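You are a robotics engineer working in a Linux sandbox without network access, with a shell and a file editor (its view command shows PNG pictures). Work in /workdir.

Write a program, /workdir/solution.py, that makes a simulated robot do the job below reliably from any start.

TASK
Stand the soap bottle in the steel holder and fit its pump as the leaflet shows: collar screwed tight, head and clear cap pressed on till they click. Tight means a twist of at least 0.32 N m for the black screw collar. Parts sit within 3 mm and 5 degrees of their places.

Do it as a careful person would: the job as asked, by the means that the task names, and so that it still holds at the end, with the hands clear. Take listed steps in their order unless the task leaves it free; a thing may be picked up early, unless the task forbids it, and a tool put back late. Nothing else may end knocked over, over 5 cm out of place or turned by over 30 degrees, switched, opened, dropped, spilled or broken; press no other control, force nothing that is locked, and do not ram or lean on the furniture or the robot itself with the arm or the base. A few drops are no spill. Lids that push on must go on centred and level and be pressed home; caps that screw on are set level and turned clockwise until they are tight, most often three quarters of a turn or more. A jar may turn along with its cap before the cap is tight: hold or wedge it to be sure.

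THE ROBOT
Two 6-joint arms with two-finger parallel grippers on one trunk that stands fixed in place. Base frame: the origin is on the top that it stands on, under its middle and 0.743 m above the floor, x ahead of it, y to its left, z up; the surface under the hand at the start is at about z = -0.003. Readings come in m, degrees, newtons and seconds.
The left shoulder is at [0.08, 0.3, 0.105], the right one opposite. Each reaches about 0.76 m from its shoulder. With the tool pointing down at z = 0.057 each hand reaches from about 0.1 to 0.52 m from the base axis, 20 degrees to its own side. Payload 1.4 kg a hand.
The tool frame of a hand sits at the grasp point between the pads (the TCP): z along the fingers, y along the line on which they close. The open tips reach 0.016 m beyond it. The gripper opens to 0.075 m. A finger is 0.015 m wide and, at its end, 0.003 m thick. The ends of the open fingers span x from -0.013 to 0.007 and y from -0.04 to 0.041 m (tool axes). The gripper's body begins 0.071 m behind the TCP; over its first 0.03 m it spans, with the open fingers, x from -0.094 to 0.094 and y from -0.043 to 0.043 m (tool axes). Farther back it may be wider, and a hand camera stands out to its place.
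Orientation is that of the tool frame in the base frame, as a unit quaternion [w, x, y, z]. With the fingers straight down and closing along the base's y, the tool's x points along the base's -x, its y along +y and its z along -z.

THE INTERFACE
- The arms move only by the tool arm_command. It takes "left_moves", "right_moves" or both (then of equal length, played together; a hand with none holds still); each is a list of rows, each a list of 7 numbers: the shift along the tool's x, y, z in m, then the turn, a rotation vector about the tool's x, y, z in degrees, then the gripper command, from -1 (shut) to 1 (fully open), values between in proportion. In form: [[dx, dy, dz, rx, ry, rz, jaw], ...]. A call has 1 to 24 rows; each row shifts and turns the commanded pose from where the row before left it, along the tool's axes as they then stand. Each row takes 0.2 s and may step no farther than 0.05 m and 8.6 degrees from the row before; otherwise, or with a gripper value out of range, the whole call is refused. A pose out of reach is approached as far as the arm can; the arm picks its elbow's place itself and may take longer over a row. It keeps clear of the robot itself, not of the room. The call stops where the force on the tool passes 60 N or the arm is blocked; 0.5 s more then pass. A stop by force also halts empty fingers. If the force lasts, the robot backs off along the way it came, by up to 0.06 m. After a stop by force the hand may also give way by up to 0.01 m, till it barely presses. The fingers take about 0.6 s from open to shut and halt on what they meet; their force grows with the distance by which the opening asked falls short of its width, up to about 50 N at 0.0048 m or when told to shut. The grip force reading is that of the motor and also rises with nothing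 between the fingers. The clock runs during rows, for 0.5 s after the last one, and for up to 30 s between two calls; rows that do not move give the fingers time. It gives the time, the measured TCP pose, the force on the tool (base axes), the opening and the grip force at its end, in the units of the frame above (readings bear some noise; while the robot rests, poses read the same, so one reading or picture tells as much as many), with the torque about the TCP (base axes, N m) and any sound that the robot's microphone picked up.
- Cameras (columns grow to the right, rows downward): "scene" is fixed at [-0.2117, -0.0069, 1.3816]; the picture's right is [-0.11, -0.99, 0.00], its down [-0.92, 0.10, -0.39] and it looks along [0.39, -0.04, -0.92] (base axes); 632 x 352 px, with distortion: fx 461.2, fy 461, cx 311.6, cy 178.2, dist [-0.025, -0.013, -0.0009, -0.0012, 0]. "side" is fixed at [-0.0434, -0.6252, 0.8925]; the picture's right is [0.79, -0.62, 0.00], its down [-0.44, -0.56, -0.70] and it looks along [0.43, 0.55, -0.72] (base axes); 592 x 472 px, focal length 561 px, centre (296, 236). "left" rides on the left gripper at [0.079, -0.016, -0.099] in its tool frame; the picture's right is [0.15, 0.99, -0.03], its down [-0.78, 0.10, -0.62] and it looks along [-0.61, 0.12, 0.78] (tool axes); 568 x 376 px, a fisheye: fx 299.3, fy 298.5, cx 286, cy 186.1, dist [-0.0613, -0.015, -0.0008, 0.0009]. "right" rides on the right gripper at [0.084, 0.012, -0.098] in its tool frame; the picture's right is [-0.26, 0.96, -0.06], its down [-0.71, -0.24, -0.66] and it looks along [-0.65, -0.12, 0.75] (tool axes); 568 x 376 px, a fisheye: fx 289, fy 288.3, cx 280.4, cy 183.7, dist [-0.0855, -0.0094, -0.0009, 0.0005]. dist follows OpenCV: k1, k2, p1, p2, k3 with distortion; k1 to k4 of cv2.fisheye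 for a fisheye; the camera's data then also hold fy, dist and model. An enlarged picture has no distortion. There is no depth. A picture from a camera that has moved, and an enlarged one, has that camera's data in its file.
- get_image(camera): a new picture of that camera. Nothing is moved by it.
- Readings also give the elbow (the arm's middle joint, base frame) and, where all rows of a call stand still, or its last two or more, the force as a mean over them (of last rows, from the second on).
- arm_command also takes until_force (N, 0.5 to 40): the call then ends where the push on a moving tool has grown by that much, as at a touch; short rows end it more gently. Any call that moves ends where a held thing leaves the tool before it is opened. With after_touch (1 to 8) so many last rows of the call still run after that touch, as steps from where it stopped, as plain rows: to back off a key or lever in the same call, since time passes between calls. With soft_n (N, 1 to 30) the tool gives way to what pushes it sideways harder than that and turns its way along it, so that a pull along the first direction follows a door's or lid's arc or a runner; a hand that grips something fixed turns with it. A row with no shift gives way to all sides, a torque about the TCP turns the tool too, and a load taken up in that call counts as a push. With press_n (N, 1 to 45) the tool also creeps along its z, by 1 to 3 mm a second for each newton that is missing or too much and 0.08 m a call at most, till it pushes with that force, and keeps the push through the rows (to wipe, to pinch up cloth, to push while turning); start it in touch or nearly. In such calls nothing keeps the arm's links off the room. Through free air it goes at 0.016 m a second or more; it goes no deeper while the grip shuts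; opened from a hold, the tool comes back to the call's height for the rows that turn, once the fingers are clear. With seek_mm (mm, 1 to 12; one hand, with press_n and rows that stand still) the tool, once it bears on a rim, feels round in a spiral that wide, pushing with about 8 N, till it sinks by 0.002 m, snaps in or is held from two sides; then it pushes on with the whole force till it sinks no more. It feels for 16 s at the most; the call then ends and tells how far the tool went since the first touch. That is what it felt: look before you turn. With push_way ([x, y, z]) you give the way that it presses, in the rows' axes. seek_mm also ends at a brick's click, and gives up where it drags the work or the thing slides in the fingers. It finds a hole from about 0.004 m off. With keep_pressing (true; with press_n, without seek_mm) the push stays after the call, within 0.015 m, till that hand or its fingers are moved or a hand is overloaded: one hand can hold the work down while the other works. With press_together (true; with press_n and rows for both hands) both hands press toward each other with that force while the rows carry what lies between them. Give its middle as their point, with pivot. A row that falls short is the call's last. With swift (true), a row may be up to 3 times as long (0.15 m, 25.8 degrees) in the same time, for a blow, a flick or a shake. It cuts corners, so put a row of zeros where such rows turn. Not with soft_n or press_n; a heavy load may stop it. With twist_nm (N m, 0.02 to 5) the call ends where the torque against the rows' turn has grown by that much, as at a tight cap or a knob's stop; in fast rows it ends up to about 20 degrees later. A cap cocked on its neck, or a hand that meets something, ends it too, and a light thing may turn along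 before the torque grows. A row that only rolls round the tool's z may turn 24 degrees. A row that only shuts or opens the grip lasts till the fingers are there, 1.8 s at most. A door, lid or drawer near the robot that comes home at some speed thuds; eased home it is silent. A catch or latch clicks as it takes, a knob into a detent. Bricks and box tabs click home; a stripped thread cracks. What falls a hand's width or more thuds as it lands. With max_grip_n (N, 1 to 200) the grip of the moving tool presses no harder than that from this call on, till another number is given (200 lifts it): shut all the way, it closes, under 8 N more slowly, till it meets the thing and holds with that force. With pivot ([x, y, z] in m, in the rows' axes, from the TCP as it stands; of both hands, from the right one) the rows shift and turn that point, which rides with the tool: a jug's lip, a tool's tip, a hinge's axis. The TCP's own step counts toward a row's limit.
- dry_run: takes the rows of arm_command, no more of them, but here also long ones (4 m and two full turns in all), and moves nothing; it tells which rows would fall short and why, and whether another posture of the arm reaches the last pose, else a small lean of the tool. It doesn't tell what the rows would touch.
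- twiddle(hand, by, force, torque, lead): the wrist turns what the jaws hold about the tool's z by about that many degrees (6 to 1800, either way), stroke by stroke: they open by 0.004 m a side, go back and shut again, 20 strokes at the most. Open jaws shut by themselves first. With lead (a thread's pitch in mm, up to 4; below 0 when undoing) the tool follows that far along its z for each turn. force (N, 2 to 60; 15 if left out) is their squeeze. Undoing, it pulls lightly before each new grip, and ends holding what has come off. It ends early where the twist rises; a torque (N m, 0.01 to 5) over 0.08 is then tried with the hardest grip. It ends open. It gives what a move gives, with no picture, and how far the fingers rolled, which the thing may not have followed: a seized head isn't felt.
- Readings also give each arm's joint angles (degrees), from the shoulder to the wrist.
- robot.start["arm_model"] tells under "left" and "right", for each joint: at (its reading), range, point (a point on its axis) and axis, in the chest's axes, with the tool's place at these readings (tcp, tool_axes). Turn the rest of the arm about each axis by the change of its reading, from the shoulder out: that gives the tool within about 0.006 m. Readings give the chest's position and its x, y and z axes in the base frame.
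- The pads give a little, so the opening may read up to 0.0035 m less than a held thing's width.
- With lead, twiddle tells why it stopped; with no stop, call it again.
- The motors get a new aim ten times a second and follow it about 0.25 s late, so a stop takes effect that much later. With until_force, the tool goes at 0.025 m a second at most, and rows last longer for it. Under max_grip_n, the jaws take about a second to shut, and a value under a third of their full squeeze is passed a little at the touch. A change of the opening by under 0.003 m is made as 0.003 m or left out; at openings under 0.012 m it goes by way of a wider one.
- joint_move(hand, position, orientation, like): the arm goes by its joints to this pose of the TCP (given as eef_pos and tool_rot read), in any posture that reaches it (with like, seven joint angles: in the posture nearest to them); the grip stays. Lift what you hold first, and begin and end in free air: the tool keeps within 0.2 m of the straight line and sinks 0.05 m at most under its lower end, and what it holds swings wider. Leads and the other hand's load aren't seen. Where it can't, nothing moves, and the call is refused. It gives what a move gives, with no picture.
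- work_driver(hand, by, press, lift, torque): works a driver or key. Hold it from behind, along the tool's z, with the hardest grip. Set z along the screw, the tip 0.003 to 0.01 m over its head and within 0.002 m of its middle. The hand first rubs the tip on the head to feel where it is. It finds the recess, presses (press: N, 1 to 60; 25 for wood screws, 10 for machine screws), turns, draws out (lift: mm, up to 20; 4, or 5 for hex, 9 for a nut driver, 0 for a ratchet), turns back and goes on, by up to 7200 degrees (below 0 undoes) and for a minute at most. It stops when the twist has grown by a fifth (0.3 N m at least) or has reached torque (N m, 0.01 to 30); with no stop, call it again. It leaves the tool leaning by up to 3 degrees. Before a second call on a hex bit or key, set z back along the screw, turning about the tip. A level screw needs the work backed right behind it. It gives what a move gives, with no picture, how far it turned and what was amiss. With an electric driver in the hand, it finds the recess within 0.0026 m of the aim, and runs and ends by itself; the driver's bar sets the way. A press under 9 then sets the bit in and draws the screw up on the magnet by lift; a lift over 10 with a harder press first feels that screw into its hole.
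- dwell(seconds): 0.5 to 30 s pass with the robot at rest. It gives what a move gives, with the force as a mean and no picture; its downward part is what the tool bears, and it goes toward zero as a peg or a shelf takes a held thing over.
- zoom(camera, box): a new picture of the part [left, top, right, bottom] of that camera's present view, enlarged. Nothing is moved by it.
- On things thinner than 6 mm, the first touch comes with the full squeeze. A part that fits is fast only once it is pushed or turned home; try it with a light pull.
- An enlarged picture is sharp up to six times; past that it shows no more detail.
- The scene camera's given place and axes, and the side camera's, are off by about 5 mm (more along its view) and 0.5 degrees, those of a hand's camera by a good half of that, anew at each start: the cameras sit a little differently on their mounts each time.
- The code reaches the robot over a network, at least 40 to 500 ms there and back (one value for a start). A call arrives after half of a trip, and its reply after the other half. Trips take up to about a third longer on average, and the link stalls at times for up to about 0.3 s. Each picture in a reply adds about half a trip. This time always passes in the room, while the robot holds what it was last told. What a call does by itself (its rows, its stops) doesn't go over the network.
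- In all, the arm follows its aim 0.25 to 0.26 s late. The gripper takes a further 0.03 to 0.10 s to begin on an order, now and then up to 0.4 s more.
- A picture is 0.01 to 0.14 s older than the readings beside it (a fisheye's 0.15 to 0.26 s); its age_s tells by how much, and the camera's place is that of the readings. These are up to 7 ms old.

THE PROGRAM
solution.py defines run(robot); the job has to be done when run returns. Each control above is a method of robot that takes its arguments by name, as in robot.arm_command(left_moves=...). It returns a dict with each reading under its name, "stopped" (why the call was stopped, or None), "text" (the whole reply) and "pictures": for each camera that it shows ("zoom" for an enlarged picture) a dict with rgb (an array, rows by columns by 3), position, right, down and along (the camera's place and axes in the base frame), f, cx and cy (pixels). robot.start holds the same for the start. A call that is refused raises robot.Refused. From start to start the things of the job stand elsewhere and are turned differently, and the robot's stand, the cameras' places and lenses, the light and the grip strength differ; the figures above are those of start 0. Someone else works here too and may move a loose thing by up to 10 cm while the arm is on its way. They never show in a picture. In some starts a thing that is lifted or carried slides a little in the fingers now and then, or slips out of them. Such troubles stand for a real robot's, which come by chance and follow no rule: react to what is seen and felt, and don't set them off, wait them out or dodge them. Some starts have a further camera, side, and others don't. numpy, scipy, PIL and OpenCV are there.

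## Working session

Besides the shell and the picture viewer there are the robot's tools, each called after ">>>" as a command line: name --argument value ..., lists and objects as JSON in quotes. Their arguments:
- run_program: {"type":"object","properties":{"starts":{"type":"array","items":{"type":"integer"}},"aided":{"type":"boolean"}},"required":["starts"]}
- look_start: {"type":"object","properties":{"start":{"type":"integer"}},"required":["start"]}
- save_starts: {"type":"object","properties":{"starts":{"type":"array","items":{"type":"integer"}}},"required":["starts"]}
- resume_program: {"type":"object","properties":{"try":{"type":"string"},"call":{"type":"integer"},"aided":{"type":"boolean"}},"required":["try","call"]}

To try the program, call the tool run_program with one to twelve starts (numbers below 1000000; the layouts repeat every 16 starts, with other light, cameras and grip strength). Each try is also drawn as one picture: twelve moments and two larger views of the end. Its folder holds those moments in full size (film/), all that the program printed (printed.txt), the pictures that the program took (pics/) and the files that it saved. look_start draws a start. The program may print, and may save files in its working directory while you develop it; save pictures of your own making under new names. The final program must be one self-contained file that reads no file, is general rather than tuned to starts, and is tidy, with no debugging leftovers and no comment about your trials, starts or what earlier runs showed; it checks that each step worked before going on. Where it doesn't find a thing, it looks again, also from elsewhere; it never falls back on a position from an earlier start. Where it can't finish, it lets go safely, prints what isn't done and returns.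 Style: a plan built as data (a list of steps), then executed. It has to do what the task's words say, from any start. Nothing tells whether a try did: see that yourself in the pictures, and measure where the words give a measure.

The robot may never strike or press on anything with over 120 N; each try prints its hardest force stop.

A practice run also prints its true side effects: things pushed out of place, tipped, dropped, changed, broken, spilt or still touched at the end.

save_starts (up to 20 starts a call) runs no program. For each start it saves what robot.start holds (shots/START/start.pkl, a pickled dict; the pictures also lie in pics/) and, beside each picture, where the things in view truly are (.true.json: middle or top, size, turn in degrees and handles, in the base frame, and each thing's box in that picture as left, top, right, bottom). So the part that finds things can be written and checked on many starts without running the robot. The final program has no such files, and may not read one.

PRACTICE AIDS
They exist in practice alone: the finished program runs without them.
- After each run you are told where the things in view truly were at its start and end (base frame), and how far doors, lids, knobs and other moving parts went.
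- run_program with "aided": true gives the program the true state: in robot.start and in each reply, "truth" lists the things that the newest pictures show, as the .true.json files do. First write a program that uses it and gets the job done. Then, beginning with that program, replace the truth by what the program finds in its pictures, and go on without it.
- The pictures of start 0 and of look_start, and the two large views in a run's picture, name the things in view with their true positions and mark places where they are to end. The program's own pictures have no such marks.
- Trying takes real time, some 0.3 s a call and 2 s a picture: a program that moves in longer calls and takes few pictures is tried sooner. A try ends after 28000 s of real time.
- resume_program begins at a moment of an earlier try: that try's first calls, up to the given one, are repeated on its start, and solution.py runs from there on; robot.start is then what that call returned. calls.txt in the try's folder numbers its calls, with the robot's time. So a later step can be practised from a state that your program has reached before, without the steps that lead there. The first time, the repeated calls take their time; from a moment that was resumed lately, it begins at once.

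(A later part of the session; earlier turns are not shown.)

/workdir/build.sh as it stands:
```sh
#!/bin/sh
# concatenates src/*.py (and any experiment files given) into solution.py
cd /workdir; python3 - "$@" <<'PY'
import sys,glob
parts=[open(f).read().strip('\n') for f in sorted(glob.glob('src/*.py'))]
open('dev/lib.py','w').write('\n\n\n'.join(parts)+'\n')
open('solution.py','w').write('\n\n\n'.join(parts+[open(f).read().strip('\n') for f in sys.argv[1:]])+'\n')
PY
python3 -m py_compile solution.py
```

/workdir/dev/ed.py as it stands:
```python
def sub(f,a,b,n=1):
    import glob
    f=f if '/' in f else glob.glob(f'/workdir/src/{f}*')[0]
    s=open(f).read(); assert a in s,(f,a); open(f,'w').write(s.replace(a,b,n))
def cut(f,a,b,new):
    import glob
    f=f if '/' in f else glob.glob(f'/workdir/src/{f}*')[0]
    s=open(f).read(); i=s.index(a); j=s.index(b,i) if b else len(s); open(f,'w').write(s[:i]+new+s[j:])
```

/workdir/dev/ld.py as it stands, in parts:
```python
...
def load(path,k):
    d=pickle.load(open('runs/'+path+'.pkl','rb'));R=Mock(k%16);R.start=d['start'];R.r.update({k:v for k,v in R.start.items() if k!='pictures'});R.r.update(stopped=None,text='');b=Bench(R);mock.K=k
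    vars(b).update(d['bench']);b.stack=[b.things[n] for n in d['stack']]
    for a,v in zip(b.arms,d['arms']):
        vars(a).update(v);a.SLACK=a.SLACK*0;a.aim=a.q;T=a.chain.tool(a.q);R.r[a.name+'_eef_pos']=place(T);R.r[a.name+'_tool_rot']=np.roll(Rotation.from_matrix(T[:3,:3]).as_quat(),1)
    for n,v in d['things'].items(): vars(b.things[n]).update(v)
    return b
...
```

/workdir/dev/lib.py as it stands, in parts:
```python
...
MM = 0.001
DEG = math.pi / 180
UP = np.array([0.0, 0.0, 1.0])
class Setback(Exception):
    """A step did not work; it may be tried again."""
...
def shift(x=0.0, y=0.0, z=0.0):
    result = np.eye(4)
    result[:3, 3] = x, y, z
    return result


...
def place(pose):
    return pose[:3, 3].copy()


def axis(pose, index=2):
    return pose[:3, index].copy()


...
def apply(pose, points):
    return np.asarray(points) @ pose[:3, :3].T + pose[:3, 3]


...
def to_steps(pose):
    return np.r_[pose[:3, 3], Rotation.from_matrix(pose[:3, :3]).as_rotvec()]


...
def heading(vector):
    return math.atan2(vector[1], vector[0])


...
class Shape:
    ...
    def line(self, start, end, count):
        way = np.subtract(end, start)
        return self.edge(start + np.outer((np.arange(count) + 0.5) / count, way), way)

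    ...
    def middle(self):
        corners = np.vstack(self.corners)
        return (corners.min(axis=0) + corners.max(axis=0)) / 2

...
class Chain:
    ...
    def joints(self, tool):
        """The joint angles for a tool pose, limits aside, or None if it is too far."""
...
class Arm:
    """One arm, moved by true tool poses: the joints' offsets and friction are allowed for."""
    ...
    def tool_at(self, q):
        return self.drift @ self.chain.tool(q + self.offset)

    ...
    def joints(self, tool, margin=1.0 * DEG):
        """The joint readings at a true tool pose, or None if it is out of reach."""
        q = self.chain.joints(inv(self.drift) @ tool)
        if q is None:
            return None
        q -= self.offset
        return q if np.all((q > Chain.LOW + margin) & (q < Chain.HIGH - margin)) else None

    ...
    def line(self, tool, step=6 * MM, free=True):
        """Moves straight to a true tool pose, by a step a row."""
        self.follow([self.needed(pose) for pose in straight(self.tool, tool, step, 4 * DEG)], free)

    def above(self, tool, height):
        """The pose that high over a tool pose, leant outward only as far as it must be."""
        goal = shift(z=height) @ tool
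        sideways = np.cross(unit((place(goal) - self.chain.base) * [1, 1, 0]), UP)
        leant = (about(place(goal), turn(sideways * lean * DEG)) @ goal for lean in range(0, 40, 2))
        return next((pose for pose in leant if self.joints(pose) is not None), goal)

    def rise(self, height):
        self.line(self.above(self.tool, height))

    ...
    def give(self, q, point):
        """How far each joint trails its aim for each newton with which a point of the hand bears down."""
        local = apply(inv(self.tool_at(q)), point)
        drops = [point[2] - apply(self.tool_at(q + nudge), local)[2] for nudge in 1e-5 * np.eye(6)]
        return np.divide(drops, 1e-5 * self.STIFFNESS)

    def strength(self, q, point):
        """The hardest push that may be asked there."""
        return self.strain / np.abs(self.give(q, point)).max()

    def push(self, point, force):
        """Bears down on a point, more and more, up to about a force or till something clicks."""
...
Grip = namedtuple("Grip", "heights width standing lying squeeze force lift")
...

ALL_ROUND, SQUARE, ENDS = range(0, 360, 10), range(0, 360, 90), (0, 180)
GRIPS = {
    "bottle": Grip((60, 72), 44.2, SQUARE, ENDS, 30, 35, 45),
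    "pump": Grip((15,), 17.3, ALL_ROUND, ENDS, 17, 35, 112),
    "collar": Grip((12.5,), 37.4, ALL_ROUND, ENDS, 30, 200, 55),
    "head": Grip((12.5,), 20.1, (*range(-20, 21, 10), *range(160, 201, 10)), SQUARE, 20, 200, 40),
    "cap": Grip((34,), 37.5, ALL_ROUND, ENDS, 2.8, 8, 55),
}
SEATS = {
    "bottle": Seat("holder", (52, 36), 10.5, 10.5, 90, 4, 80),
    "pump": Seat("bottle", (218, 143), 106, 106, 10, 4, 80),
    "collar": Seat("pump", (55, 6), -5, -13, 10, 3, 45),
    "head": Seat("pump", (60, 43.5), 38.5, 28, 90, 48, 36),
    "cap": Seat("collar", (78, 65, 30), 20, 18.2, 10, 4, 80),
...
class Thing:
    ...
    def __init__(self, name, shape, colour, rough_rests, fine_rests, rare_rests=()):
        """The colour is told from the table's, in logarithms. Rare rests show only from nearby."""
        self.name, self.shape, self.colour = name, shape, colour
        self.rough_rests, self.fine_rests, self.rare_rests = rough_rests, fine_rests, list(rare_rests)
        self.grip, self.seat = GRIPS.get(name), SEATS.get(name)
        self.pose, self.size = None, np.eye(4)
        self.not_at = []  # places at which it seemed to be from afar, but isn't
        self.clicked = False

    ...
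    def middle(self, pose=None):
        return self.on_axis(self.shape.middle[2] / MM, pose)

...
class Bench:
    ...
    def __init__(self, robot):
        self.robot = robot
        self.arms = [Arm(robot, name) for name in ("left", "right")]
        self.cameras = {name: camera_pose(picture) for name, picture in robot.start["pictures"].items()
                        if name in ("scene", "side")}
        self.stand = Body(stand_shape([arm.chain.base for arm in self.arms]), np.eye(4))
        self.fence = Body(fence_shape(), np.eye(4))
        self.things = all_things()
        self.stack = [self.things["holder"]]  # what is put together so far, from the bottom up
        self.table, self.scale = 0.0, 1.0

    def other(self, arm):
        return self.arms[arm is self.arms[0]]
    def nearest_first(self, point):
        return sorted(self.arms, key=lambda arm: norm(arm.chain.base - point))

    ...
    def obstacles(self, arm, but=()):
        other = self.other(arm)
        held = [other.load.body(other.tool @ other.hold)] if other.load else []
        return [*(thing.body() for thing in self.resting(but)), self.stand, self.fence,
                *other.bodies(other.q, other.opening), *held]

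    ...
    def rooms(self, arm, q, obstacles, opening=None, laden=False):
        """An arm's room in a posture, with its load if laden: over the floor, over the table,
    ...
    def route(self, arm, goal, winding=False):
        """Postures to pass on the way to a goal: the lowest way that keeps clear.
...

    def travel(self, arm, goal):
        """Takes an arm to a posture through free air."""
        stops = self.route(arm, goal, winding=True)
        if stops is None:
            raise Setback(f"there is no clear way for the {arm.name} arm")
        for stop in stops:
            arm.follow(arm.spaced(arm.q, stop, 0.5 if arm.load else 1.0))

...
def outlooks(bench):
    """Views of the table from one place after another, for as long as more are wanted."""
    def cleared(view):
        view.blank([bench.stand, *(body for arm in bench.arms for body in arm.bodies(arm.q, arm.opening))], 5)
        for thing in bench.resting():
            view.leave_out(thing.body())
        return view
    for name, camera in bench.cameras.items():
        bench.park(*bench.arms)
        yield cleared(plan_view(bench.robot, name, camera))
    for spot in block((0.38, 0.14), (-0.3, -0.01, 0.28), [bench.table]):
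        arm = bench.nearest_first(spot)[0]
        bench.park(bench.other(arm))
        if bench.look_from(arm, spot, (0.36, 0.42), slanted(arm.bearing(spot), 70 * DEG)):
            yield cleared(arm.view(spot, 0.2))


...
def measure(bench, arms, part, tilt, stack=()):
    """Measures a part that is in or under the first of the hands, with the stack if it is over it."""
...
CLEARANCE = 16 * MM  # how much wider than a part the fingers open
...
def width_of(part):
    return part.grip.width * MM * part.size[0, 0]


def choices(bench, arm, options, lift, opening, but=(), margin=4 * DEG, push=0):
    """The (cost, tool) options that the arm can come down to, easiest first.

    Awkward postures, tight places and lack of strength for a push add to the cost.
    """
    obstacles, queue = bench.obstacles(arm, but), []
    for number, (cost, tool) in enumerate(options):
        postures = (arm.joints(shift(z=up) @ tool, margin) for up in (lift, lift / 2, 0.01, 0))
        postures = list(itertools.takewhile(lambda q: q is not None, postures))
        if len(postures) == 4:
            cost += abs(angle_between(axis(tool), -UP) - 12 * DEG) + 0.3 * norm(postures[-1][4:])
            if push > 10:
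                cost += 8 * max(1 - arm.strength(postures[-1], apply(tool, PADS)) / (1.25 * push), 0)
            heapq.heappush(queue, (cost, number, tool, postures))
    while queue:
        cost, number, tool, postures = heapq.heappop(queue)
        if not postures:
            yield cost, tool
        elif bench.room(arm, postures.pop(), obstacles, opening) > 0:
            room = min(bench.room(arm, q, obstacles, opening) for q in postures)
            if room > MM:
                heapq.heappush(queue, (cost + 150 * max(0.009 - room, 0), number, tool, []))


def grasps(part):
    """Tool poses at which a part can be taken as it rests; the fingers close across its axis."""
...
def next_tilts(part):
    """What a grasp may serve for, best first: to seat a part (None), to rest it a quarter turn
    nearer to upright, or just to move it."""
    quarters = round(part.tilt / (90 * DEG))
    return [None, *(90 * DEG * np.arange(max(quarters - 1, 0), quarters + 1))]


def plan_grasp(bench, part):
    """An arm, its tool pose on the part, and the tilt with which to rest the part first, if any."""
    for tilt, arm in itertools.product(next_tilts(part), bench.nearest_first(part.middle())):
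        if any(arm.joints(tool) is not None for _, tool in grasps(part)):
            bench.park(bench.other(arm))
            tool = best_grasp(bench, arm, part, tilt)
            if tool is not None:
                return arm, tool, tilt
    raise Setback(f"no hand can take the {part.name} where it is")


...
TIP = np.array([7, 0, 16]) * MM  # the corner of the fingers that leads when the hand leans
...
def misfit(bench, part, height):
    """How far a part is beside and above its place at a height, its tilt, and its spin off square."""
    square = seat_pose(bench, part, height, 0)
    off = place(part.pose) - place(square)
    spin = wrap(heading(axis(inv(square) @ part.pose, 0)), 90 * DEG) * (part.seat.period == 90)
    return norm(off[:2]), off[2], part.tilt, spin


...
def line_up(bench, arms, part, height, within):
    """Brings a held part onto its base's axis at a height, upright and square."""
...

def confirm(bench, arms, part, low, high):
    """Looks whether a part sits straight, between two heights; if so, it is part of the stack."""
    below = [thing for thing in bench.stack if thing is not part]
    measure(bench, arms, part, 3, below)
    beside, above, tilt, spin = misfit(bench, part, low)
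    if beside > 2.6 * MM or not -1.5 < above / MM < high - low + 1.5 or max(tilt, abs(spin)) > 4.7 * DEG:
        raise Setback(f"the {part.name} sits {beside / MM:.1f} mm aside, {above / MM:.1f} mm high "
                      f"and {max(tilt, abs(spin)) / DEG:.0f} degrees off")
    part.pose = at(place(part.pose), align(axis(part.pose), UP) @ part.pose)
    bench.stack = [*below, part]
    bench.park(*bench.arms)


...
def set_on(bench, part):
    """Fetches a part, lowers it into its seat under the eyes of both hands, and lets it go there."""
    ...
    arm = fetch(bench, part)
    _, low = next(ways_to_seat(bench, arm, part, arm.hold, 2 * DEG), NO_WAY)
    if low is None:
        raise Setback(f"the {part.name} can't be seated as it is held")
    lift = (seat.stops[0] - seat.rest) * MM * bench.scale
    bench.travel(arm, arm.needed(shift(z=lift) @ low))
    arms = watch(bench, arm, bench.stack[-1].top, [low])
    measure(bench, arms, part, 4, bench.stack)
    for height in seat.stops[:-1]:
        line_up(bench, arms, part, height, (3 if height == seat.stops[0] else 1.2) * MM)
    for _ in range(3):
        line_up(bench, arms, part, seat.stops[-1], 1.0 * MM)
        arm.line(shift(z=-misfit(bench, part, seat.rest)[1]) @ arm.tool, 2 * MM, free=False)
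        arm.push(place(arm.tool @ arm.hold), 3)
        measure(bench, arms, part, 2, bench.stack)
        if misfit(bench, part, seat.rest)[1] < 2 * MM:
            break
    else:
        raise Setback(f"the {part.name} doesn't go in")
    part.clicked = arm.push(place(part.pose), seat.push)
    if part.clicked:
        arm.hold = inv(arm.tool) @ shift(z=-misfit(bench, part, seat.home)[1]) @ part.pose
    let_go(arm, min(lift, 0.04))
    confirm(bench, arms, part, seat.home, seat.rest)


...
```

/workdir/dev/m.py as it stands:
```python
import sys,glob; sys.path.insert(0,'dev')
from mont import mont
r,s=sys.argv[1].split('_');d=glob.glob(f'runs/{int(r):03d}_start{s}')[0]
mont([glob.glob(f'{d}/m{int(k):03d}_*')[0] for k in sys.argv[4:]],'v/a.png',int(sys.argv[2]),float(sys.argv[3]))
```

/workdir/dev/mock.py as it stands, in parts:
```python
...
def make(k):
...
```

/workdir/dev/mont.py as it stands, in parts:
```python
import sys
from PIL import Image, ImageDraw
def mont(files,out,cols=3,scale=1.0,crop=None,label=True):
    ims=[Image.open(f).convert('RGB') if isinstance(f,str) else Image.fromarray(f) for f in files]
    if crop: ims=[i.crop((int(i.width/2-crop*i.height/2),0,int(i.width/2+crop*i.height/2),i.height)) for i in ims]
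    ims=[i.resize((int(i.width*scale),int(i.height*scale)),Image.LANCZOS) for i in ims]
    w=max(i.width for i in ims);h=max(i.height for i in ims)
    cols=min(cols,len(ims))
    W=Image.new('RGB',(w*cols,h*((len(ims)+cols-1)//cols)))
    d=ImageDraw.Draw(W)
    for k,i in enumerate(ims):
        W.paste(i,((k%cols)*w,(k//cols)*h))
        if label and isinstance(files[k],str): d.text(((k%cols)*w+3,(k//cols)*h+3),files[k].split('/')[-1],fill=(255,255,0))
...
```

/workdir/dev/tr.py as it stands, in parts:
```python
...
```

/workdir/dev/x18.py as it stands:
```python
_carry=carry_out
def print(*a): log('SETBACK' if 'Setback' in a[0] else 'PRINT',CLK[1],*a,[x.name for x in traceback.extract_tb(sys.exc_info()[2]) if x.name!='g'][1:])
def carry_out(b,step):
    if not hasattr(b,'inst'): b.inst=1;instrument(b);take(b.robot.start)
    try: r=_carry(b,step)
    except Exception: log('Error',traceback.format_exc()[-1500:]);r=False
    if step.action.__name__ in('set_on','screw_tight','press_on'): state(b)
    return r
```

```bash
cd /workdir && cat dev/ld.py; python3 dev/m.py 46_45 1 0.8 62; cat > /tmp/t6.py <<'E'
import sys; sys.path.insert(0,'dev')
from ld import *
np.set_printoptions(precision=0,suppress=True,linewidth=190)
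b=load('046_start45/state627',45);c=b.things['cap'];L=b.things['leaflet'];a=b.arms[1]
print('cap in leaflet frame',apply(inv(L.pose),c.middle())*1000,heading(axis(inv(L.pose)@c.pose))/DEG,place(L.pose)*1000,b.table)
ob=b.obstacles(a,[c])
for _,t in list(grasps(c))[::3]:
    q=a.joints(t,4*DEG);q2=a.joints(shift(z=.055)@t,4*DEG)
    if q is not None: print(q/DEG,q2 is not None,b.rooms(a,q,ob,width_of(c)+CLEARANCE)[1:5]*1000)
E
python3 /tmp/t6.py
```

```text
import sys; sys.path.insert(0,'dev')
from mock import *
import mock
def load(path,k):
    d=pickle.load(open('runs/'+path+'.pkl','rb'));R=Mock(k%16);R.start=d['start'];R.r.update({k:v for k,v in R.start.items() if k!='pictures'});R.r.update(stopped=None,text='');b=Bench(R);mock.K=k
    vars(b).update(d['bench']);b.stack=[b.things[n] for n in d['stack']]
    for a,v in zip(b.arms,d['arms']):
        vars(a).update(v);a.SLACK=a.SLACK*0;a.aim=a.q;T=a.chain.tool(a.q);R.r[a.name+'_eef_pos']=place(T);R.r[a.name+'_tool_rot']=np.roll(Rotation.from_matrix(T[:3,:3]).as_quat(),1)
    for n,v in d['things'].items(): vars(b.things[n]).update(v)
    return b
if __name__=='__main__':
    b=load('039_start21/state192',21);c=b.things['cap'];c.pose=shift(*np.array([.565,-.18,.012])-c.middle())@c.pose
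    P=Arm.play
    def pl(a,aims,*x,**k):
        print(a.name,a.q/DEG,aims[-1]/DEG,[int(1000*gaps_to(a.bodies(u,a.opening),[b.things['leaflet'].body()])[0]) for u in aims],place(a.tool_at(aims[-1]))*1000);P(a,aims,*x,**k)
    Arm.play=pl
    mock.locate(b,c);c.pose=None;print(b.floor,b.room(b.arms[1],b.arms[1].q,b.obstacles(b.arms[1])));b.park(*b.arms)
cap in leaflet frame [169. -19.  16.] 171.22865643282566 [455. -30.  -3.] -0.007969201411258696
[ 28.  48. -24.  77. -17. -56.] False [  9. -27.  40.  40.]
[ 25.  43. -18.  71. -10. -60.] True [  9. -14.  40.  40.]
[ 22.  38. -12.  66.  -2. -64.] True [10. -5. 40. 40.]
[ 19.  34.  -7.  62.   7. -67.] True [10. -4. 40. 40.]
[ 15.  31.  -3.  58.  15. -70.] True [ 9. -4. 40. 40.]
[ 11.  30.   0.  55.  24. -73.] True [ 9. -5. 40. 40.]
[  7.  29.   3.  53.  33. -77.] True [ 8. -5. 40. 40.]
[  4.  29.   5.  51.  43. -80.] True [ 8. -5. 40. 40.]
[  0.  31.   6.  51.  52. -84.] True [-1. -5. 40. 40.]
[-1. 31.  6. 52. 25. 94.] True [ 9. -5. 40. 40.]
[ 3. 30.  4. 55. 16. 97.] True [ 9. -4. 40. 40.]
[  7.  30.   1.  58.   7. 101.] True [10. -4. 40. 40.]
[ 10.  31.  -2.  62.  -2. 104.] True [10. -5. 40. 40.]
[ 14.  33.  -6.  67. -11. 109.] True [ 9. -5. 40. 40.]
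```

View /workdir/v/a.png

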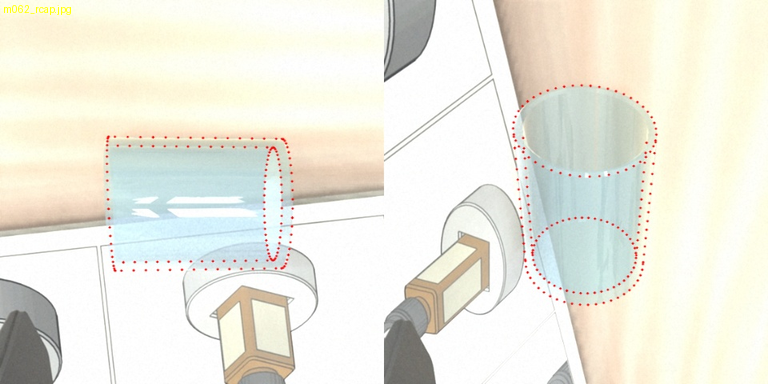

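```bash
cd /workdir && cat > /tmp/p.py <<'E'
import sys; sys.path.insert(0,'dev')
import mock
from mock import *
np.set_printoptions(precision=2,suppress=True)
b=make(3);a=b.arms[1];a.offset*=0
for q,F,tag in (([72,25,38,-21,-55,-50],36.4,'ok'),([22,9,61,-19,56,43],36.4,'ok'),([-40,15,66,-53,-17,-82],24,'BL'),([-40,15,66,-53,-17,-82],23,'ok'),([24,5,56,-3,49,40],39,'BL'),([-42,40,13,-6,-54,-52],0,'BL'),([23,10,55,1,63,25],0,'ok'),([32,13,55,-18,58,48],0,'ok'),([-67,21,44,-25,48,57],0,'ok')):
    q=np.array(q)*DEG;p=apply(a.tool_at(q),TIP*UP);F=F or min(36.4,a.strength(q,p));aim=q+F*a.give(q,p)
    d=to_steps(inv(a.tool_at(q))@a.tool_at(aim));print(tag,'%.0f'%F,((aim-q)/DEG).round(1),'%.3f %.1f'%(norm(d[:3]),norm(d[3:])/DEG),(F*a.give(q,p)*a.STIFFNESS).round(1))
E
python3 /tmp/p.py; grep -h "push.* 28" runs/046*/log.txt; sed -n '308,321p' runs/046_start47/calls.txt | paste -s
```

```text
ok 36 [-0.   9.6  6.7 19.4 23.5  8.5] 0.183 38.3 [-0.  13.5  9.4  3.4  4.1  1.5]
ok 36 [  0.    6.6   5.5  14.6 -27.2  -8.3] 0.143 34.7 [ 0.   9.2  7.7  2.6 -4.7 -1.4]
BL 24 [ 0.   6.4  5.2 28.2  6.1  5.4] 0.189 39.3 [0.  8.9 7.3 4.9 1.1 0.9]
ok 23 [ 0.   6.1  5.  27.   5.9  5.2] 0.182 37.6 [0.  8.5 7.  4.7 1.  0.9]
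BL 39 [  0.    7.2   6.5  14.  -29.6  -8.2] 0.160 37.9 [ 0.  10.   9.1  2.4 -5.2 -1.4]
BL 33 [-0.  10.5  6.6 15.9 23.   7.4] 0.195 36.3 [-0.  14.7  9.2  2.8  4.   1.3]
ok 26 [ -0.    4.1   3.3   3.  -23.   -5.9] 0.093 24.0 [-0.   5.8  4.6  0.5 -4.  -1. ]
ok 30 [  0.    6.    4.7  12.1 -23.   -7. ] 0.123 29.3 [ 0.   8.4  6.6  2.1 -4.  -1.2]
ok 35 [  0.    9.3   6.9  23.  -20.8  -8. ] 0.190 40.3 [ 0.  12.9  9.6  4.  -3.6 -1.4]
  push 324 28  F [-0.3 -0.3 22.7]
  push 369 28  F [ 0.3 -0.1 26.2]
  push 288 3  F [0.7 0.9 2. ]
  push 353 28  F [-1.5  0.2 29. ]
  push 539 28  F [ 4.4 -0.2 32.6]
308 418.8 s arm_command	309 419.8 s arm_command	310 419.8 s zoom	311 421.2 s arm_command	312 422.0 s arm_command	313 422.8 s arm_command	314 423.9 s arm_command	315 425.1 s arm_command	316 426.3 s arm_command	317 427.5 s arm_command	318 428.7 s arm_command	319 430.1 s arm_command	320 431.8 s arm_command	321 432.6 s arm_command
```

```bash
cd /workdir && python3 - <<'E'
import sys; sys.path.insert(0,'dev')
from ed import *
sub('55','''        """The hardest push that may be asked there."""
        return self.strain / np.abs(self.give(q, point)).max()''','''        """The hardest push that may be asked there: neither a joint nor the hand may trail too far."""
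        give = self.give(q, point)
        return self.strain / max(np.abs(give).max(), 2.4 * give ** 2 @ self.STIFFNESS)''')
# alternative grips
cut('60','GRIPS = {','SEATS = {','''GRIPS = {  # grips after the first serve to get a part out of a corner
    "bottle": [Grip((60, 72), 44.2, SQUARE, ENDS, 30, 35, 45)],
    "pump": [Grip((15,), 17.3, ALL_ROUND, ENDS, 17, 35, 112)],
    "collar": [Grip((12.5,), 37.4, ALL_ROUND, ENDS, 30, 200, 55), Grip((13,), 26, (), SIDES, 20, 20, 40)],
    "head": [Grip((12.5,), 20.1, (*range(-20, 21, 10), *range(160, 201, 10)), SQUARE, 20, 200, 40)],
    "cap": [Grip((34,), 37.5, ALL_ROUND, ENDS, 2.8, 8, 55), Grip((25,), 50, (), SIDES, 5, 8, 40)],
}
''')
sub('60','ALL_ROUND, SQUARE, ENDS = range(0, 360, 10), range(0, 360, 90), (0, 180)','ALL_ROUND, SQUARE, ENDS, SIDES = range(0, 360, 10), range(0, 360, 90), (0, 180), (90, 270)')
sub('60','        self.grip, self.seat = GRIPS.get(name), SEATS.get(name)','        self.grip, self.seat = GRIPS.get(name, [None])[0], SEATS.get(name)')
cut('85','    for tilt, arm in itertools.product(next_tilts','\n            bench.park','''    for bench.leeway, part.grip, tilt, arm in itertools.product(
            (0, 5 * MM), GRIPS[part.name], next_tilts(part), bench.nearest_first(part.middle())):
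        if any(arm.joints(tool) is not None for _, tool in grasps(part)):''')
sub('85','''        elif bench.room(arm, postures.pop(), obstacles, opening) > 0:
            room = min(bench.room(arm, q, obstacles, opening) for q in postures)
            if room > MM:
''','''        elif (least := bench.room(arm, postures.pop(), obstacles, opening)) > -bench.leeway:
            room = min(least + 8 * MM, *(bench.room(arm, q, obstacles, opening) for q in postures))
            if room > MM - bench.leeway:
''')
sub('70','        self.table, self.scale = 0.0, 1.0\n','        self.table, self.scale = 0.0, 1.0\n        self.leeway = 0.0  # how much of their berths the hands give up for a part that is hard to get at\n')
# rise when hemmed in
cut('70','    def travel(self','        for stop in stops:','''    def draw_up(self, arm):
        """Lifts a hand a little, unless that brings it closer to something; False if it doesn't."""
        obstacles, q = self.obstacles(arm), arm.joints(arm.above(arm.tool, 0.025))
        wanted = min(self.room(arm, arm.q, obstacles, laden=True) - 3 * MM, 0.01)
        if q is None or self.room(arm, q, obstacles, laden=True) < wanted:
            return False
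        arm.rise(0.025)
        return True

    def travel(self, arm, goal):
        """Takes an arm to a posture through free air."""
        for _ in range(4):
            stops = self.route(arm, goal, winding=True)
            if stops or not self.draw_up(arm):
                break
        if stops is None:
            raise Setback(f"there is no clear way for the {arm.name} arm")
''')
cut('88','''    for height in seat.stops[:-1]:''','''    part.clicked = arm.push(place(part.pose), seat.push)''','''    for height in seat.stops:
        line_up(bench, arms, part, height, (3 if height == seat.stops[0] else 1) * MM)
    lower(bench, arms, part)
''')
sub('88','def confirm(','''def lower(bench, arms, part):
    """Lowers a lined-up part till it rests; where it catches, it is lifted and lined up anew."""
    arm, seat = arms[0], part.seat
    for _ in range(8):
        before = misfit(bench, part, seat.rest)[1]
        arm.line(shift(z=-before) @ arm.tool, 2 * MM, free=False)
        arm.push(place(arm.tool @ arm.hold), 3)
        measure(bench, arms, part, 2, bench.stack)
        beside, above, *_ = misfit(bench, part, seat.rest)
        if above < 2 * MM and beside < 3 * MM:
            return
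        if above > before - MM or beside > 2.5 * MM:
            arm.line(shift(z=-misfit(bench, part, seat.stops[-1])[1]) @ arm.tool)
            measure(bench, arms, part, 2, bench.stack)
            line_up(bench, arms, part, seat.stops[-1], MM)
    raise Setback(f"the {part.name} doesn't go in")


def confirm(''')
E
./build.sh; cat > /tmp/t6.py <<'E'
import sys; sys.path.insert(0,'dev')
from ld import *
b=mock.B=load('046_start45/state627',45);c=b.things['cap']
_g=Arm.grip
def g(a,w,f=200): b.robot.floor=width_of(c)-.001;_g(a,w,f)
Arm.grip=g
set_on(b,c);print(mock.OUT)
E
python3 /tmp/t6.py; grep -h -A1 "push [0-9]* 3 " runs/04[16]*/log.txt runs/039*/log.txt | grep meas | sed 's/.*meas [0-9]* \([a-z]*\).*side \([^ ]*\) z \([^ ]*\) tilt \([^ ]*\).*/\1 \2 \3 \4/' | sort | awk '{a[$1]=a[$1]" | "$2" "$3} END{for(k in a)print k,a[k]}'
```

```text
['R~90:20', '(0)', 'R33']
cap  | 0.2 18.6 | 0.6 19.8 | 0.6 20.2 | 0.7 20.0 | 0.7 20.0 | 0.8 20.2 | 1.6 25.5 | 1.6 25.9 | 1.6 26.4 | 2.0 25.8
pump  | 0.4 106.4 | 0.5 106.6 | 0.6 106.9 | 0.7 106.6 | 0.8 106.7 | 1.1 106.3 | 1.1 106.6 | 1.1 106.8
head  | 0.1 37.8 | 0.1 38.5 | 0.1 38.9 | 0.2 38.2 | 0.2 38.3 | 0.3 34.8 | 0.3 39.1
bottle  | 0.2 11.8 | 0.3 10.7 | 0.4 14.6 | 0.5 10.8 | 0.5 29.6 | 0.7 10.6 | 0.7 14.3 | 0.8 10.5 | 0.9 10.5 | 1.1 10.9 | 1.2 15.2 | 1.5 19.7 | 1.7 11.7 | 10.0 31.4
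collar  | 0.2 -4.0 | 0.2 -5.0 | 0.4 -3.3 | 0.4 -4.8 | 0.4 -6.8 | 0.5 -6.6 | 0.5 -6.6 | 0.5 -6.8 | 0.6 -4.0 | 0.6 -4.8 | 0.7 -4.8 | 0.7 -6.2 | 0.7 -6.5 | 0.8 -0.4 | 0.8 -4.5 | 0.9 -6.9 | 0.9 -7.0
```

```bash
cd /workdir; ./build.sh dev/dbg.py dev/x18.py
```

```text
(no output)
```

>>> run_program --starts '[48,49,50,52,53,54,55,57,58,59,60,61]' --aided true

```text
start 48: the program ran to its end; ended at 1316 s after 818 calls; force stops 0; side effects: none; picture: runs/047_start48/film.png
truly, at the start (base frame, m): steel holder middle [0.275, -0.044, 0.013], turned 173.0 degrees; hand soap bottle middle [0.352, 0.167, 0.059], turned 123.0 degrees; foaming pump middle [0.367, 0.249, 0.079], turned -65.0 degrees; black screw collar middle [0.41, -0.272, 0.018], turned 59.0 degrees; white pump head middle [0.319, -0.281, 0.016], turned -8.0 degrees; clear cap middle [0.457, -0.185, 0.016], turned 21.0 degrees; bottle board middle [0.326, 0.211, 0.053], turned -85.0 degrees; cap board middle [0.349, -0.264, 0.001], turned -57.0 degrees; pump leaflet middle [0.588, -0.317, 0.132], turned -84.0 degrees
truly, at the end (base frame, m): steel holder middle [0.275, -0.043, 0.013], turned 173.0 degrees; hand soap bottle middle [0.275, -0.044, 0.062], turned 83.0 degrees; foaming pump middle [0.276, -0.044, 0.087], turned -112.0 degrees; black screw collar middle [0.275, -0.044, 0.117], turned 98.0 degrees; white pump head middle [0.275, -0.046, 0.157], turned -10.0 degrees; clear cap middle [0.275, -0.044, 0.148], turned -3.0 degrees; cap board middle [0.349, -0.264, 0.001], turned -57.0 degrees; bottle board middle [0.326, 0.211, 0.053], turned -85.0 degrees

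start 49: the program ran to its end; ended at 1627 s after 803 calls; force stops 0; side effects: none; picture: runs/047_start49/film.png
truly, at the start (base frame, m): steel holder middle [0.336, -0.064, 0.015], turned -175.0 degrees; hand soap bottle middle [0.396, 0.092, 0.06], turned -167.0 degrees; foaming pump middle [0.414, 0.184, 0.08], turned 6.0 degrees; black screw collar middle [0.387, -0.196, 0.02], turned 173.0 degrees; white pump head middle [0.217, -0.164, 0.01], turned -117.0 degrees; clear cap middle [0.258, -0.29, 0.026], turned 170.0 degrees; cap board middle [0.339, -0.243, 0.003], turned -95.0 degrees; bottle board middle [0.37, 0.152, 0.054], turned -92.0 degrees; pump leaflet middle [0.55, -0.424, 0.126], turned -87.0 degrees
truly, at the end (base frame, m): steel holder middle [0.335, -0.064, 0.015], turned -177.0 degrees; hand soap bottle middle [0.335, -0.064, 0.063], turned 93.0 degrees; foaming pump middle [0.335, -0.064, 0.087], turned -30.0 degrees; black screw collar middle [0.335, -0.064, 0.116], turned 65.0 degrees; white pump head middle [0.333, -0.064, 0.155], turned -90.0 degrees; clear cap middle [0.335, -0.064, 0.147], turned -124.0 degrees; cap board middle [0.34, -0.244, 0.003], turned -95.0 degrees; pump leaflet middle [0.55, -0.424, 0.126], turned -87.0 degrees; bottle board middle [0.37, 0.152, 0.054], turned -92.0 degrees

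start 50: the program ran to its end; ended at 1383 s after 772 calls; force stops 0; side effects: none; picture: runs/047_start50/film.png
truly, at the start (base frame, m): steel holder middle [0.351, -0.006, 0.006], turned -74.0 degrees; hand soap bottle middle [0.336, 0.203, 0.05], turned 54.0 degrees; foaming pump middle [0.416, 0.17, 0.069], turned -89.0 degrees; black screw collar middle [0.236, -0.155, 0.007], turned -178.0 degrees; white pump head middle [0.324, -0.214, 0.009], turned 141.0 degrees; clear cap middle [0.194, -0.177, 0.009], turned 73.0 degrees; cap board middle [0.293, -0.261, -0.005], turned -121.0 degrees; bottle board middle [0.369, 0.145, 0.044], turned -100.0 degrees; pump leaflet middle [0.563, -0.413, 0.114], turned -98.0 degrees
truly, at the end (base frame, m): steel holder middle [0.351, -0.006, 0.006], turned -76.0 degrees; hand soap bottle middle [0.35, -0.006, 0.052], turned 14.0 degrees; foaming pump middle [0.351, -0.006, 0.076], turned -92.0 degrees; black screw collar middle [0.35, -0.006, 0.104], turned 139.0 degrees; white pump head middle [0.35, -0.004, 0.142], turned -168.0 degrees; clear cap middle [0.35, -0.006, 0.134], turned 163.0 degrees; cap board middle [0.293, -0.261, -0.005], turned -121.0 degrees; pump leaflet middle [0.563, -0.413, 0.114], turned -98.0 degrees; bottle board middle [0.368, 0.146, 0.044], turned -100.0 degrees

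start 52: the program ran to its end; ended at 1759 s after 900 calls; force stops 0; side effects: none; picture: runs/047_start52/film.png
truly, at the start (base frame, m): steel holder middle [0.254, -0.098, 0.007], turned -3.0 degrees; hand soap bottle middle [0.34, 0.076, 0.052], turned -168.0 degrees; foaming pump middle [0.287, 0.14, 0.071], turned 82.0 degrees; black screw collar middle [0.253, -0.311, 0.012], turned -106.0 degrees; white pump head middle [0.283, -0.347, 0.01], turned 135.0 degrees; clear cap middle [0.34, -0.309, 0.018], turned 85.0 degrees; pump leaflet middle [0.507, -0.356, 0.128], turned -91.0 degrees; cap board middle [0.282, -0.344, -0.005], turned -91.0 degrees; bottle board middle [0.259, 0.093, 0.045], turned -68.0 degrees
truly, at the end (base frame, m): steel holder middle [0.252, -0.095, 0.007], turned 0.0 degrees; hand soap bottle middle [0.253, -0.094, 0.055], turned 180.0 degrees; foaming pump middle [0.253, -0.095, 0.079], turned 48.0 degrees; black screw collar middle [0.253, -0.094, 0.107], turned -68.0 degrees; white pump head middle [0.253, -0.093, 0.146], turned 179.0 degrees; clear cap middle [0.253, -0.094, 0.138], turned -148.0 degrees; cap board middle [0.282, -0.344, -0.005], turned -91.0 degrees; pump leaflet middle [0.507, -0.356, 0.128], turned -91.0 degrees; bottle board middle [0.259, 0.094, 0.045], turned -68.0 degrees

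start 53: the program ran to its end; ended at 1573 s after 982 calls; force stops 0; side effects: none; picture: runs/047_start53/film.png
truly, at the start (base frame, m): steel holder middle [0.269, -0.022, 0.01], turned -45.0 degrees; hand soap bottle middle [0.317, 0.114, 0.055], turned 4.0 degrees; foaming pump middle [0.371, 0.209, 0.075], turned -115.0 degrees; black screw collar middle [0.221, -0.213, 0.015], turned -38.0 degrees; white pump head middle [0.294, -0.299, 0.012], turned 9.0 degrees; clear cap middle [0.317, -0.22, 0.021], turned -17.0 degrees; pump leaflet middle [0.509, -0.394, 0.131], turned -82.0 degrees; bottle board middle [0.325, 0.178, 0.049], turned -93.0 degrees; cap board middle [0.271, -0.274, -0.002], turned -100.0 degrees
truly, at the end (base frame, m): steel holder middle [0.269, -0.022, 0.01], turned -45.0 degrees; hand soap bottle middle [0.269, -0.022, 0.058], turned -45.0 degrees; foaming pump middle [0.269, -0.023, 0.083], turned -157.0 degrees; black screw collar middle [0.269, -0.022, 0.112], turned -51.0 degrees; white pump head middle [0.271, -0.021, 0.152], turned 135.0 degrees; clear cap middle [0.144, -0.288, 0.019], turned 157.0 degrees; cap board middle [0.271, -0.274, -0.002], turned -100.0 degrees; pump leaflet middle [0.509, -0.394, 0.131], turned -82.0 degrees; bottle board middle [0.324, 0.178, 0.049], turned -93.0 degrees

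start 54: the program ran to its end; ended at 1467 s after 803 calls; force stops 0; side effects: none; picture: runs/047_start54/film.png
truly, at the start (base frame, m): steel holder middle [0.319, -0.071, 0.016], turned 158.0 degrees; hand soap bottle middle [0.318, 0.104, 0.062], turned -115.0 degrees; foaming pump middle [0.387, 0.162, 0.082], turned -25.0 degrees; black screw collar middle [0.223, -0.276, 0.021], turned 145.0 degrees; white pump head middle [0.265, -0.331, 0.018], turned -179.0 degrees; clear cap middle [0.303, -0.338, 0.026], turned 80.0 degrees; pump leaflet middle [0.546, -0.339, 0.14], turned -91.0 degrees; bottle board middle [0.337, 0.135, 0.055], turned -99.0 degrees; cap board middle [0.256, -0.321, 0.003], turned -79.0 degrees
truly, at the end (base frame, m): steel holder middle [0.319, -0.071, 0.016], turned 157.0 degrees; hand soap bottle middle [0.319, -0.071, 0.065], turned -113.0 degrees; foaming pump middle [0.318, -0.071, 0.09], turned -59.0 degrees; black screw collar middle [0.319, -0.071, 0.12], turned -28.0 degrees; white pump head middle [0.317, -0.073, 0.16], turned -23.0 degrees; clear cap middle [0.319, -0.071, 0.151], turned -155.0 degrees; cap board middle [0.256, -0.321, 0.003], turned -79.0 degrees; bottle board middle [0.337, 0.135, 0.055], turned -99.0 degrees; pump leaflet middle [0.546, -0.339, 0.14], turned -91.0 degrees

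start 55: the program ran to its end; ended at 1584 s after 919 calls; force stops 0; side effects: none; picture: runs/047_start55/film.png
truly, at the start (base frame, m): steel holder middle [0.361, -0.139, 0.013], turned 38.0 degrees; hand soap bottle middle [0.356, 0.115, 0.056], turned 127.0 degrees; foaming pump middle [0.351, 0.181, 0.075], turned -14.0 degrees; black screw collar middle [0.34, -0.281, 0.018], turned 177.0 degrees; white pump head middle [0.428, -0.333, 0.008], turned -151.0 degrees; clear cap middle [0.249, -0.304, 0.024], turned -20.0 degrees; cap board middle [0.318, -0.336, 0.002], turned -84.0 degrees; bottle board middle [0.317, 0.141, 0.05], turned -77.0 degrees; pump leaflet middle [0.556, -0.378, 0.123], turned -86.0 degrees
truly, at the end (base frame, m): steel holder middle [0.359, -0.139, 0.013], turned 35.0 degrees; hand soap bottle middle [0.359, -0.139, 0.059], turned 125.0 degrees; foaming pump middle [0.358, -0.139, 0.082], turned -56.0 degrees; black screw collar middle [0.359, -0.139, 0.11], turned -38.0 degrees; white pump head middle [0.357, -0.14, 0.148], turned -55.0 degrees; clear cap middle [0.359, -0.139, 0.14], turned 26.0 degrees; cap board middle [0.318, -0.336, 0.002], turned -84.0 degrees; bottle board middle [0.318, 0.141, 0.05], turned -77.0 degrees; pump leaflet middle [0.556, -0.378, 0.123], turned -86.0 degrees

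start 57: the program ran to its end; ended at 2198 s after 1269 calls; force stops 1, the hardest at 60 N; side effects: none; picture: runs/047_start57/film.png
truly, at the start (base frame, m): steel holder middle [0.286, -0.126, 0.012], turned 142.0 degrees; hand soap bottle middle [0.22, 0.036, 0.057], turned -141.0 degrees; foaming pump middle [0.326, 0.066, 0.077], turned 89.0 degrees; black screw collar middle [0.175, -0.284, 0.017], turned -109.0 degrees; white pump head middle [0.239, -0.34, 0.015], turned -2.0 degrees; clear cap middle [0.312, -0.385, 0.015], turned 96.0 degrees; pump leaflet middle [0.48, -0.461, 0.134], turned -96.0 degrees; cap board middle [0.209, -0.351, 0.0], turned -90.0 degrees; bottle board middle [0.278, 0.04, 0.051], turned -100.0 degrees
truly, at the end (base frame, m): steel holder middle [0.286, -0.126, 0.012], turned 142.0 degrees; hand soap bottle middle [0.25, -0.246, 0.022], turned -34.0 degrees; foaming pump middle [0.237, -0.267, 0.022], turned 149.0 degrees; black screw collar middle [0.224, -0.292, 0.023], turned 151.0 degrees; white pump head middle [0.205, -0.328, 0.022], turned -25.0 degrees; clear cap middle [0.312, -0.385, 0.015], turned 96.0 degrees; cap board middle [0.198, -0.353, 0.0], turned -91.0 degrees; pump leaflet middle [0.48, -0.461, 0.134], turned -96.0 degrees

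start 58: the program did not end by itself; ended at 130 s after 74 calls; force stops 0; side effects: none; picture: runs/047_start58/film.png
truly, at the start (base frame, m): steel holder middle [0.256, -0.018, 0.006], turned 171.0 degrees; hand soap bottle middle [0.358, 0.14, 0.05], turned -110.0 degrees; foaming pump middle [0.348, 0.202, 0.07], turned -2.0 degrees; black screw collar middle [0.325, -0.275, 0.011], turned 64.0 degrees; white pump head middle [0.266, -0.172, 0.008], turned -69.0 degrees; clear cap middle [0.223, -0.261, 0.016], turned 108.0 degrees; pump leaflet middle [0.517, -0.305, 0.121], turned -88.0 degrees; bottle board middle [0.306, 0.167, 0.044], turned -88.0 degrees; cap board middle [0.264, -0.235, -0.006], turned -71.0 degrees
truly, at the end (base frame, m): steel holder middle [0.256, -0.018, 0.006], turned 171.0 degrees; hand soap bottle middle [0.358, 0.14, 0.05], turned -110.0 degrees; foaming pump middle [0.348, 0.202, 0.07], turned -2.0 degrees; black screw collar middle [0.325, -0.275, 0.011], turned 64.0 degrees; white pump head middle [0.266, -0.172, 0.008], turned -69.0 degrees; clear cap middle [0.223, -0.261, 0.016], turned 108.0 degrees; cap board middle [0.264, -0.235, -0.006], turned -71.0 degrees; bottle board middle [0.306, 0.167, 0.044], turned -88.0 degrees; pump leaflet middle [0.517, -0.305, 0.121], turned -88.0 degrees

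start 59: the program ran to its end; ended at 1591 s after 780 calls; force stops 0; side effects: none; picture: runs/047_start59/film.png
truly, at the start (base frame, m): steel holder middle [0.337, -0.092, 0.006], turned 167.0 degrees; hand soap bottle middle [0.338, 0.067, 0.053], turned -57.0 degrees; foaming pump middle [0.428, 0.145, 0.073], turned 174.0 degrees; black screw collar middle [0.245, -0.379, 0.004], turned -121.0 degrees; white pump head middle [0.414, -0.267, 0.009], turned -167.0 degrees; clear cap middle [0.366, -0.348, 0.017], turned 16.0 degrees; cap board middle [0.358, -0.354, -0.006], turned -77.0 degrees; bottle board middle [0.381, 0.113, 0.046], turned -94.0 degrees; pump leaflet middle [0.584, -0.407, 0.133], turned -87.0 degrees
truly, at the end (base frame, m): steel holder middle [0.337, -0.091, 0.006], turned 167.0 degrees; hand soap bottle middle [0.337, -0.092, 0.056], turned -12.0 degrees; foaming pump middle [0.337, -0.092, 0.081], turned 152.0 degrees; black screw collar middle [0.337, -0.092, 0.11], turned -80.0 degrees; white pump head middle [0.337, -0.09, 0.151], turned 164.0 degrees; clear cap middle [0.337, -0.092, 0.142], turned -86.0 degrees; cap board middle [0.359, -0.354, -0.006], turned -77.0 degrees; pump leaflet middle [0.584, -0.407, 0.133], turned -87.0 degrees

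start 60: the program ran to its end; ended at 2831 s after 1509 calls; force stops 1, the hardest at 60 N; side effects: none; picture: runs/047_start60/film.png
truly, at the start (base frame, m): steel holder middle [0.32, 0.05, 0.008], turned -9.0 degrees; hand soap bottle middle [0.285, 0.15, 0.054], turned 38.0 degrees; foaming pump middle [0.335, 0.276, 0.074], turned 55.0 degrees; black screw collar middle [0.339, -0.227, 0.013], turned -164.0 degrees; white pump head middle [0.292, -0.081, 0.003], turned -144.0 degrees; clear cap middle [0.396, -0.161, 0.011], turned 163.0 degrees; pump leaflet middle [0.512, -0.33, 0.135], turned -93.0 degrees; bottle board middle [0.305, 0.229, 0.047], turned -70.0 degrees; cap board middle [0.272, -0.218, -0.004], turned -130.0 degrees
truly, at the end (base frame, m): steel holder middle [0.32, 0.05, 0.008], turned -9.0 degrees; hand soap bottle middle [0.32, 0.049, 0.057], turned 80.0 degrees; foaming pump middle [0.319, 0.049, 0.082], turned 18.0 degrees; black screw collar middle [0.32, 0.049, 0.112], turned 94.0 degrees; white pump head middle [0.319, 0.047, 0.152], turned -11.0 degrees; clear cap middle [0.035, 0.068, 0.011], turned -117.0 degrees; bottle board middle [0.212, 0.184, 0.047], turned -64.0 degrees; cap board middle [0.272, -0.218, -0.004], turned -130.0 degrees

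start 61: the program did not end by itself; ended at 101 s after 73 calls; force stops 0; side effects: none; picture: runs/047_start61/film.png
truly, at the start (base frame, m): steel holder middle [0.266, 0.004, 0.01], turned -128.0 degrees; hand soap bottle middle [0.265, 0.292, 0.056], turned 135.0 degrees; foaming pump middle [0.323, 0.283, 0.076], turned 116.0 degrees; black screw collar middle [0.268, -0.084, 0.007], turned 178.0 degrees; white pump head middle [0.194, -0.214, 0.012], turned 90.0 degrees; clear cap middle [0.386, -0.194, 0.012], turned -3.0 degrees; bottle board middle [0.28, 0.246, 0.049], turned -88.0 degrees; pump leaflet middle [0.562, -0.222, 0.12], turned -84.0 degrees; cap board middle [0.28, -0.191, -0.002], turned -96.0 degrees
truly, at the end (base frame, m): steel holder middle [0.266, 0.004, 0.01], turned -128.0 degrees; hand soap bottle middle [0.265, 0.292, 0.056], turned 135.0 degrees; foaming pump middle [0.323, 0.283, 0.076], turned 116.0 degrees; black screw collar middle [0.268, -0.084, 0.007], turned 178.0 degrees; white pump head middle [0.194, -0.214, 0.012], turned 90.0 degrees; clear cap middle [0.386, -0.194, 0.012], turned -3.0 degrees; bottle board middle [0.28, 0.246, 0.049], turned -88.0 degrees; cap board middle [0.28, -0.191, -0.002], turned -96.0 degrees
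```

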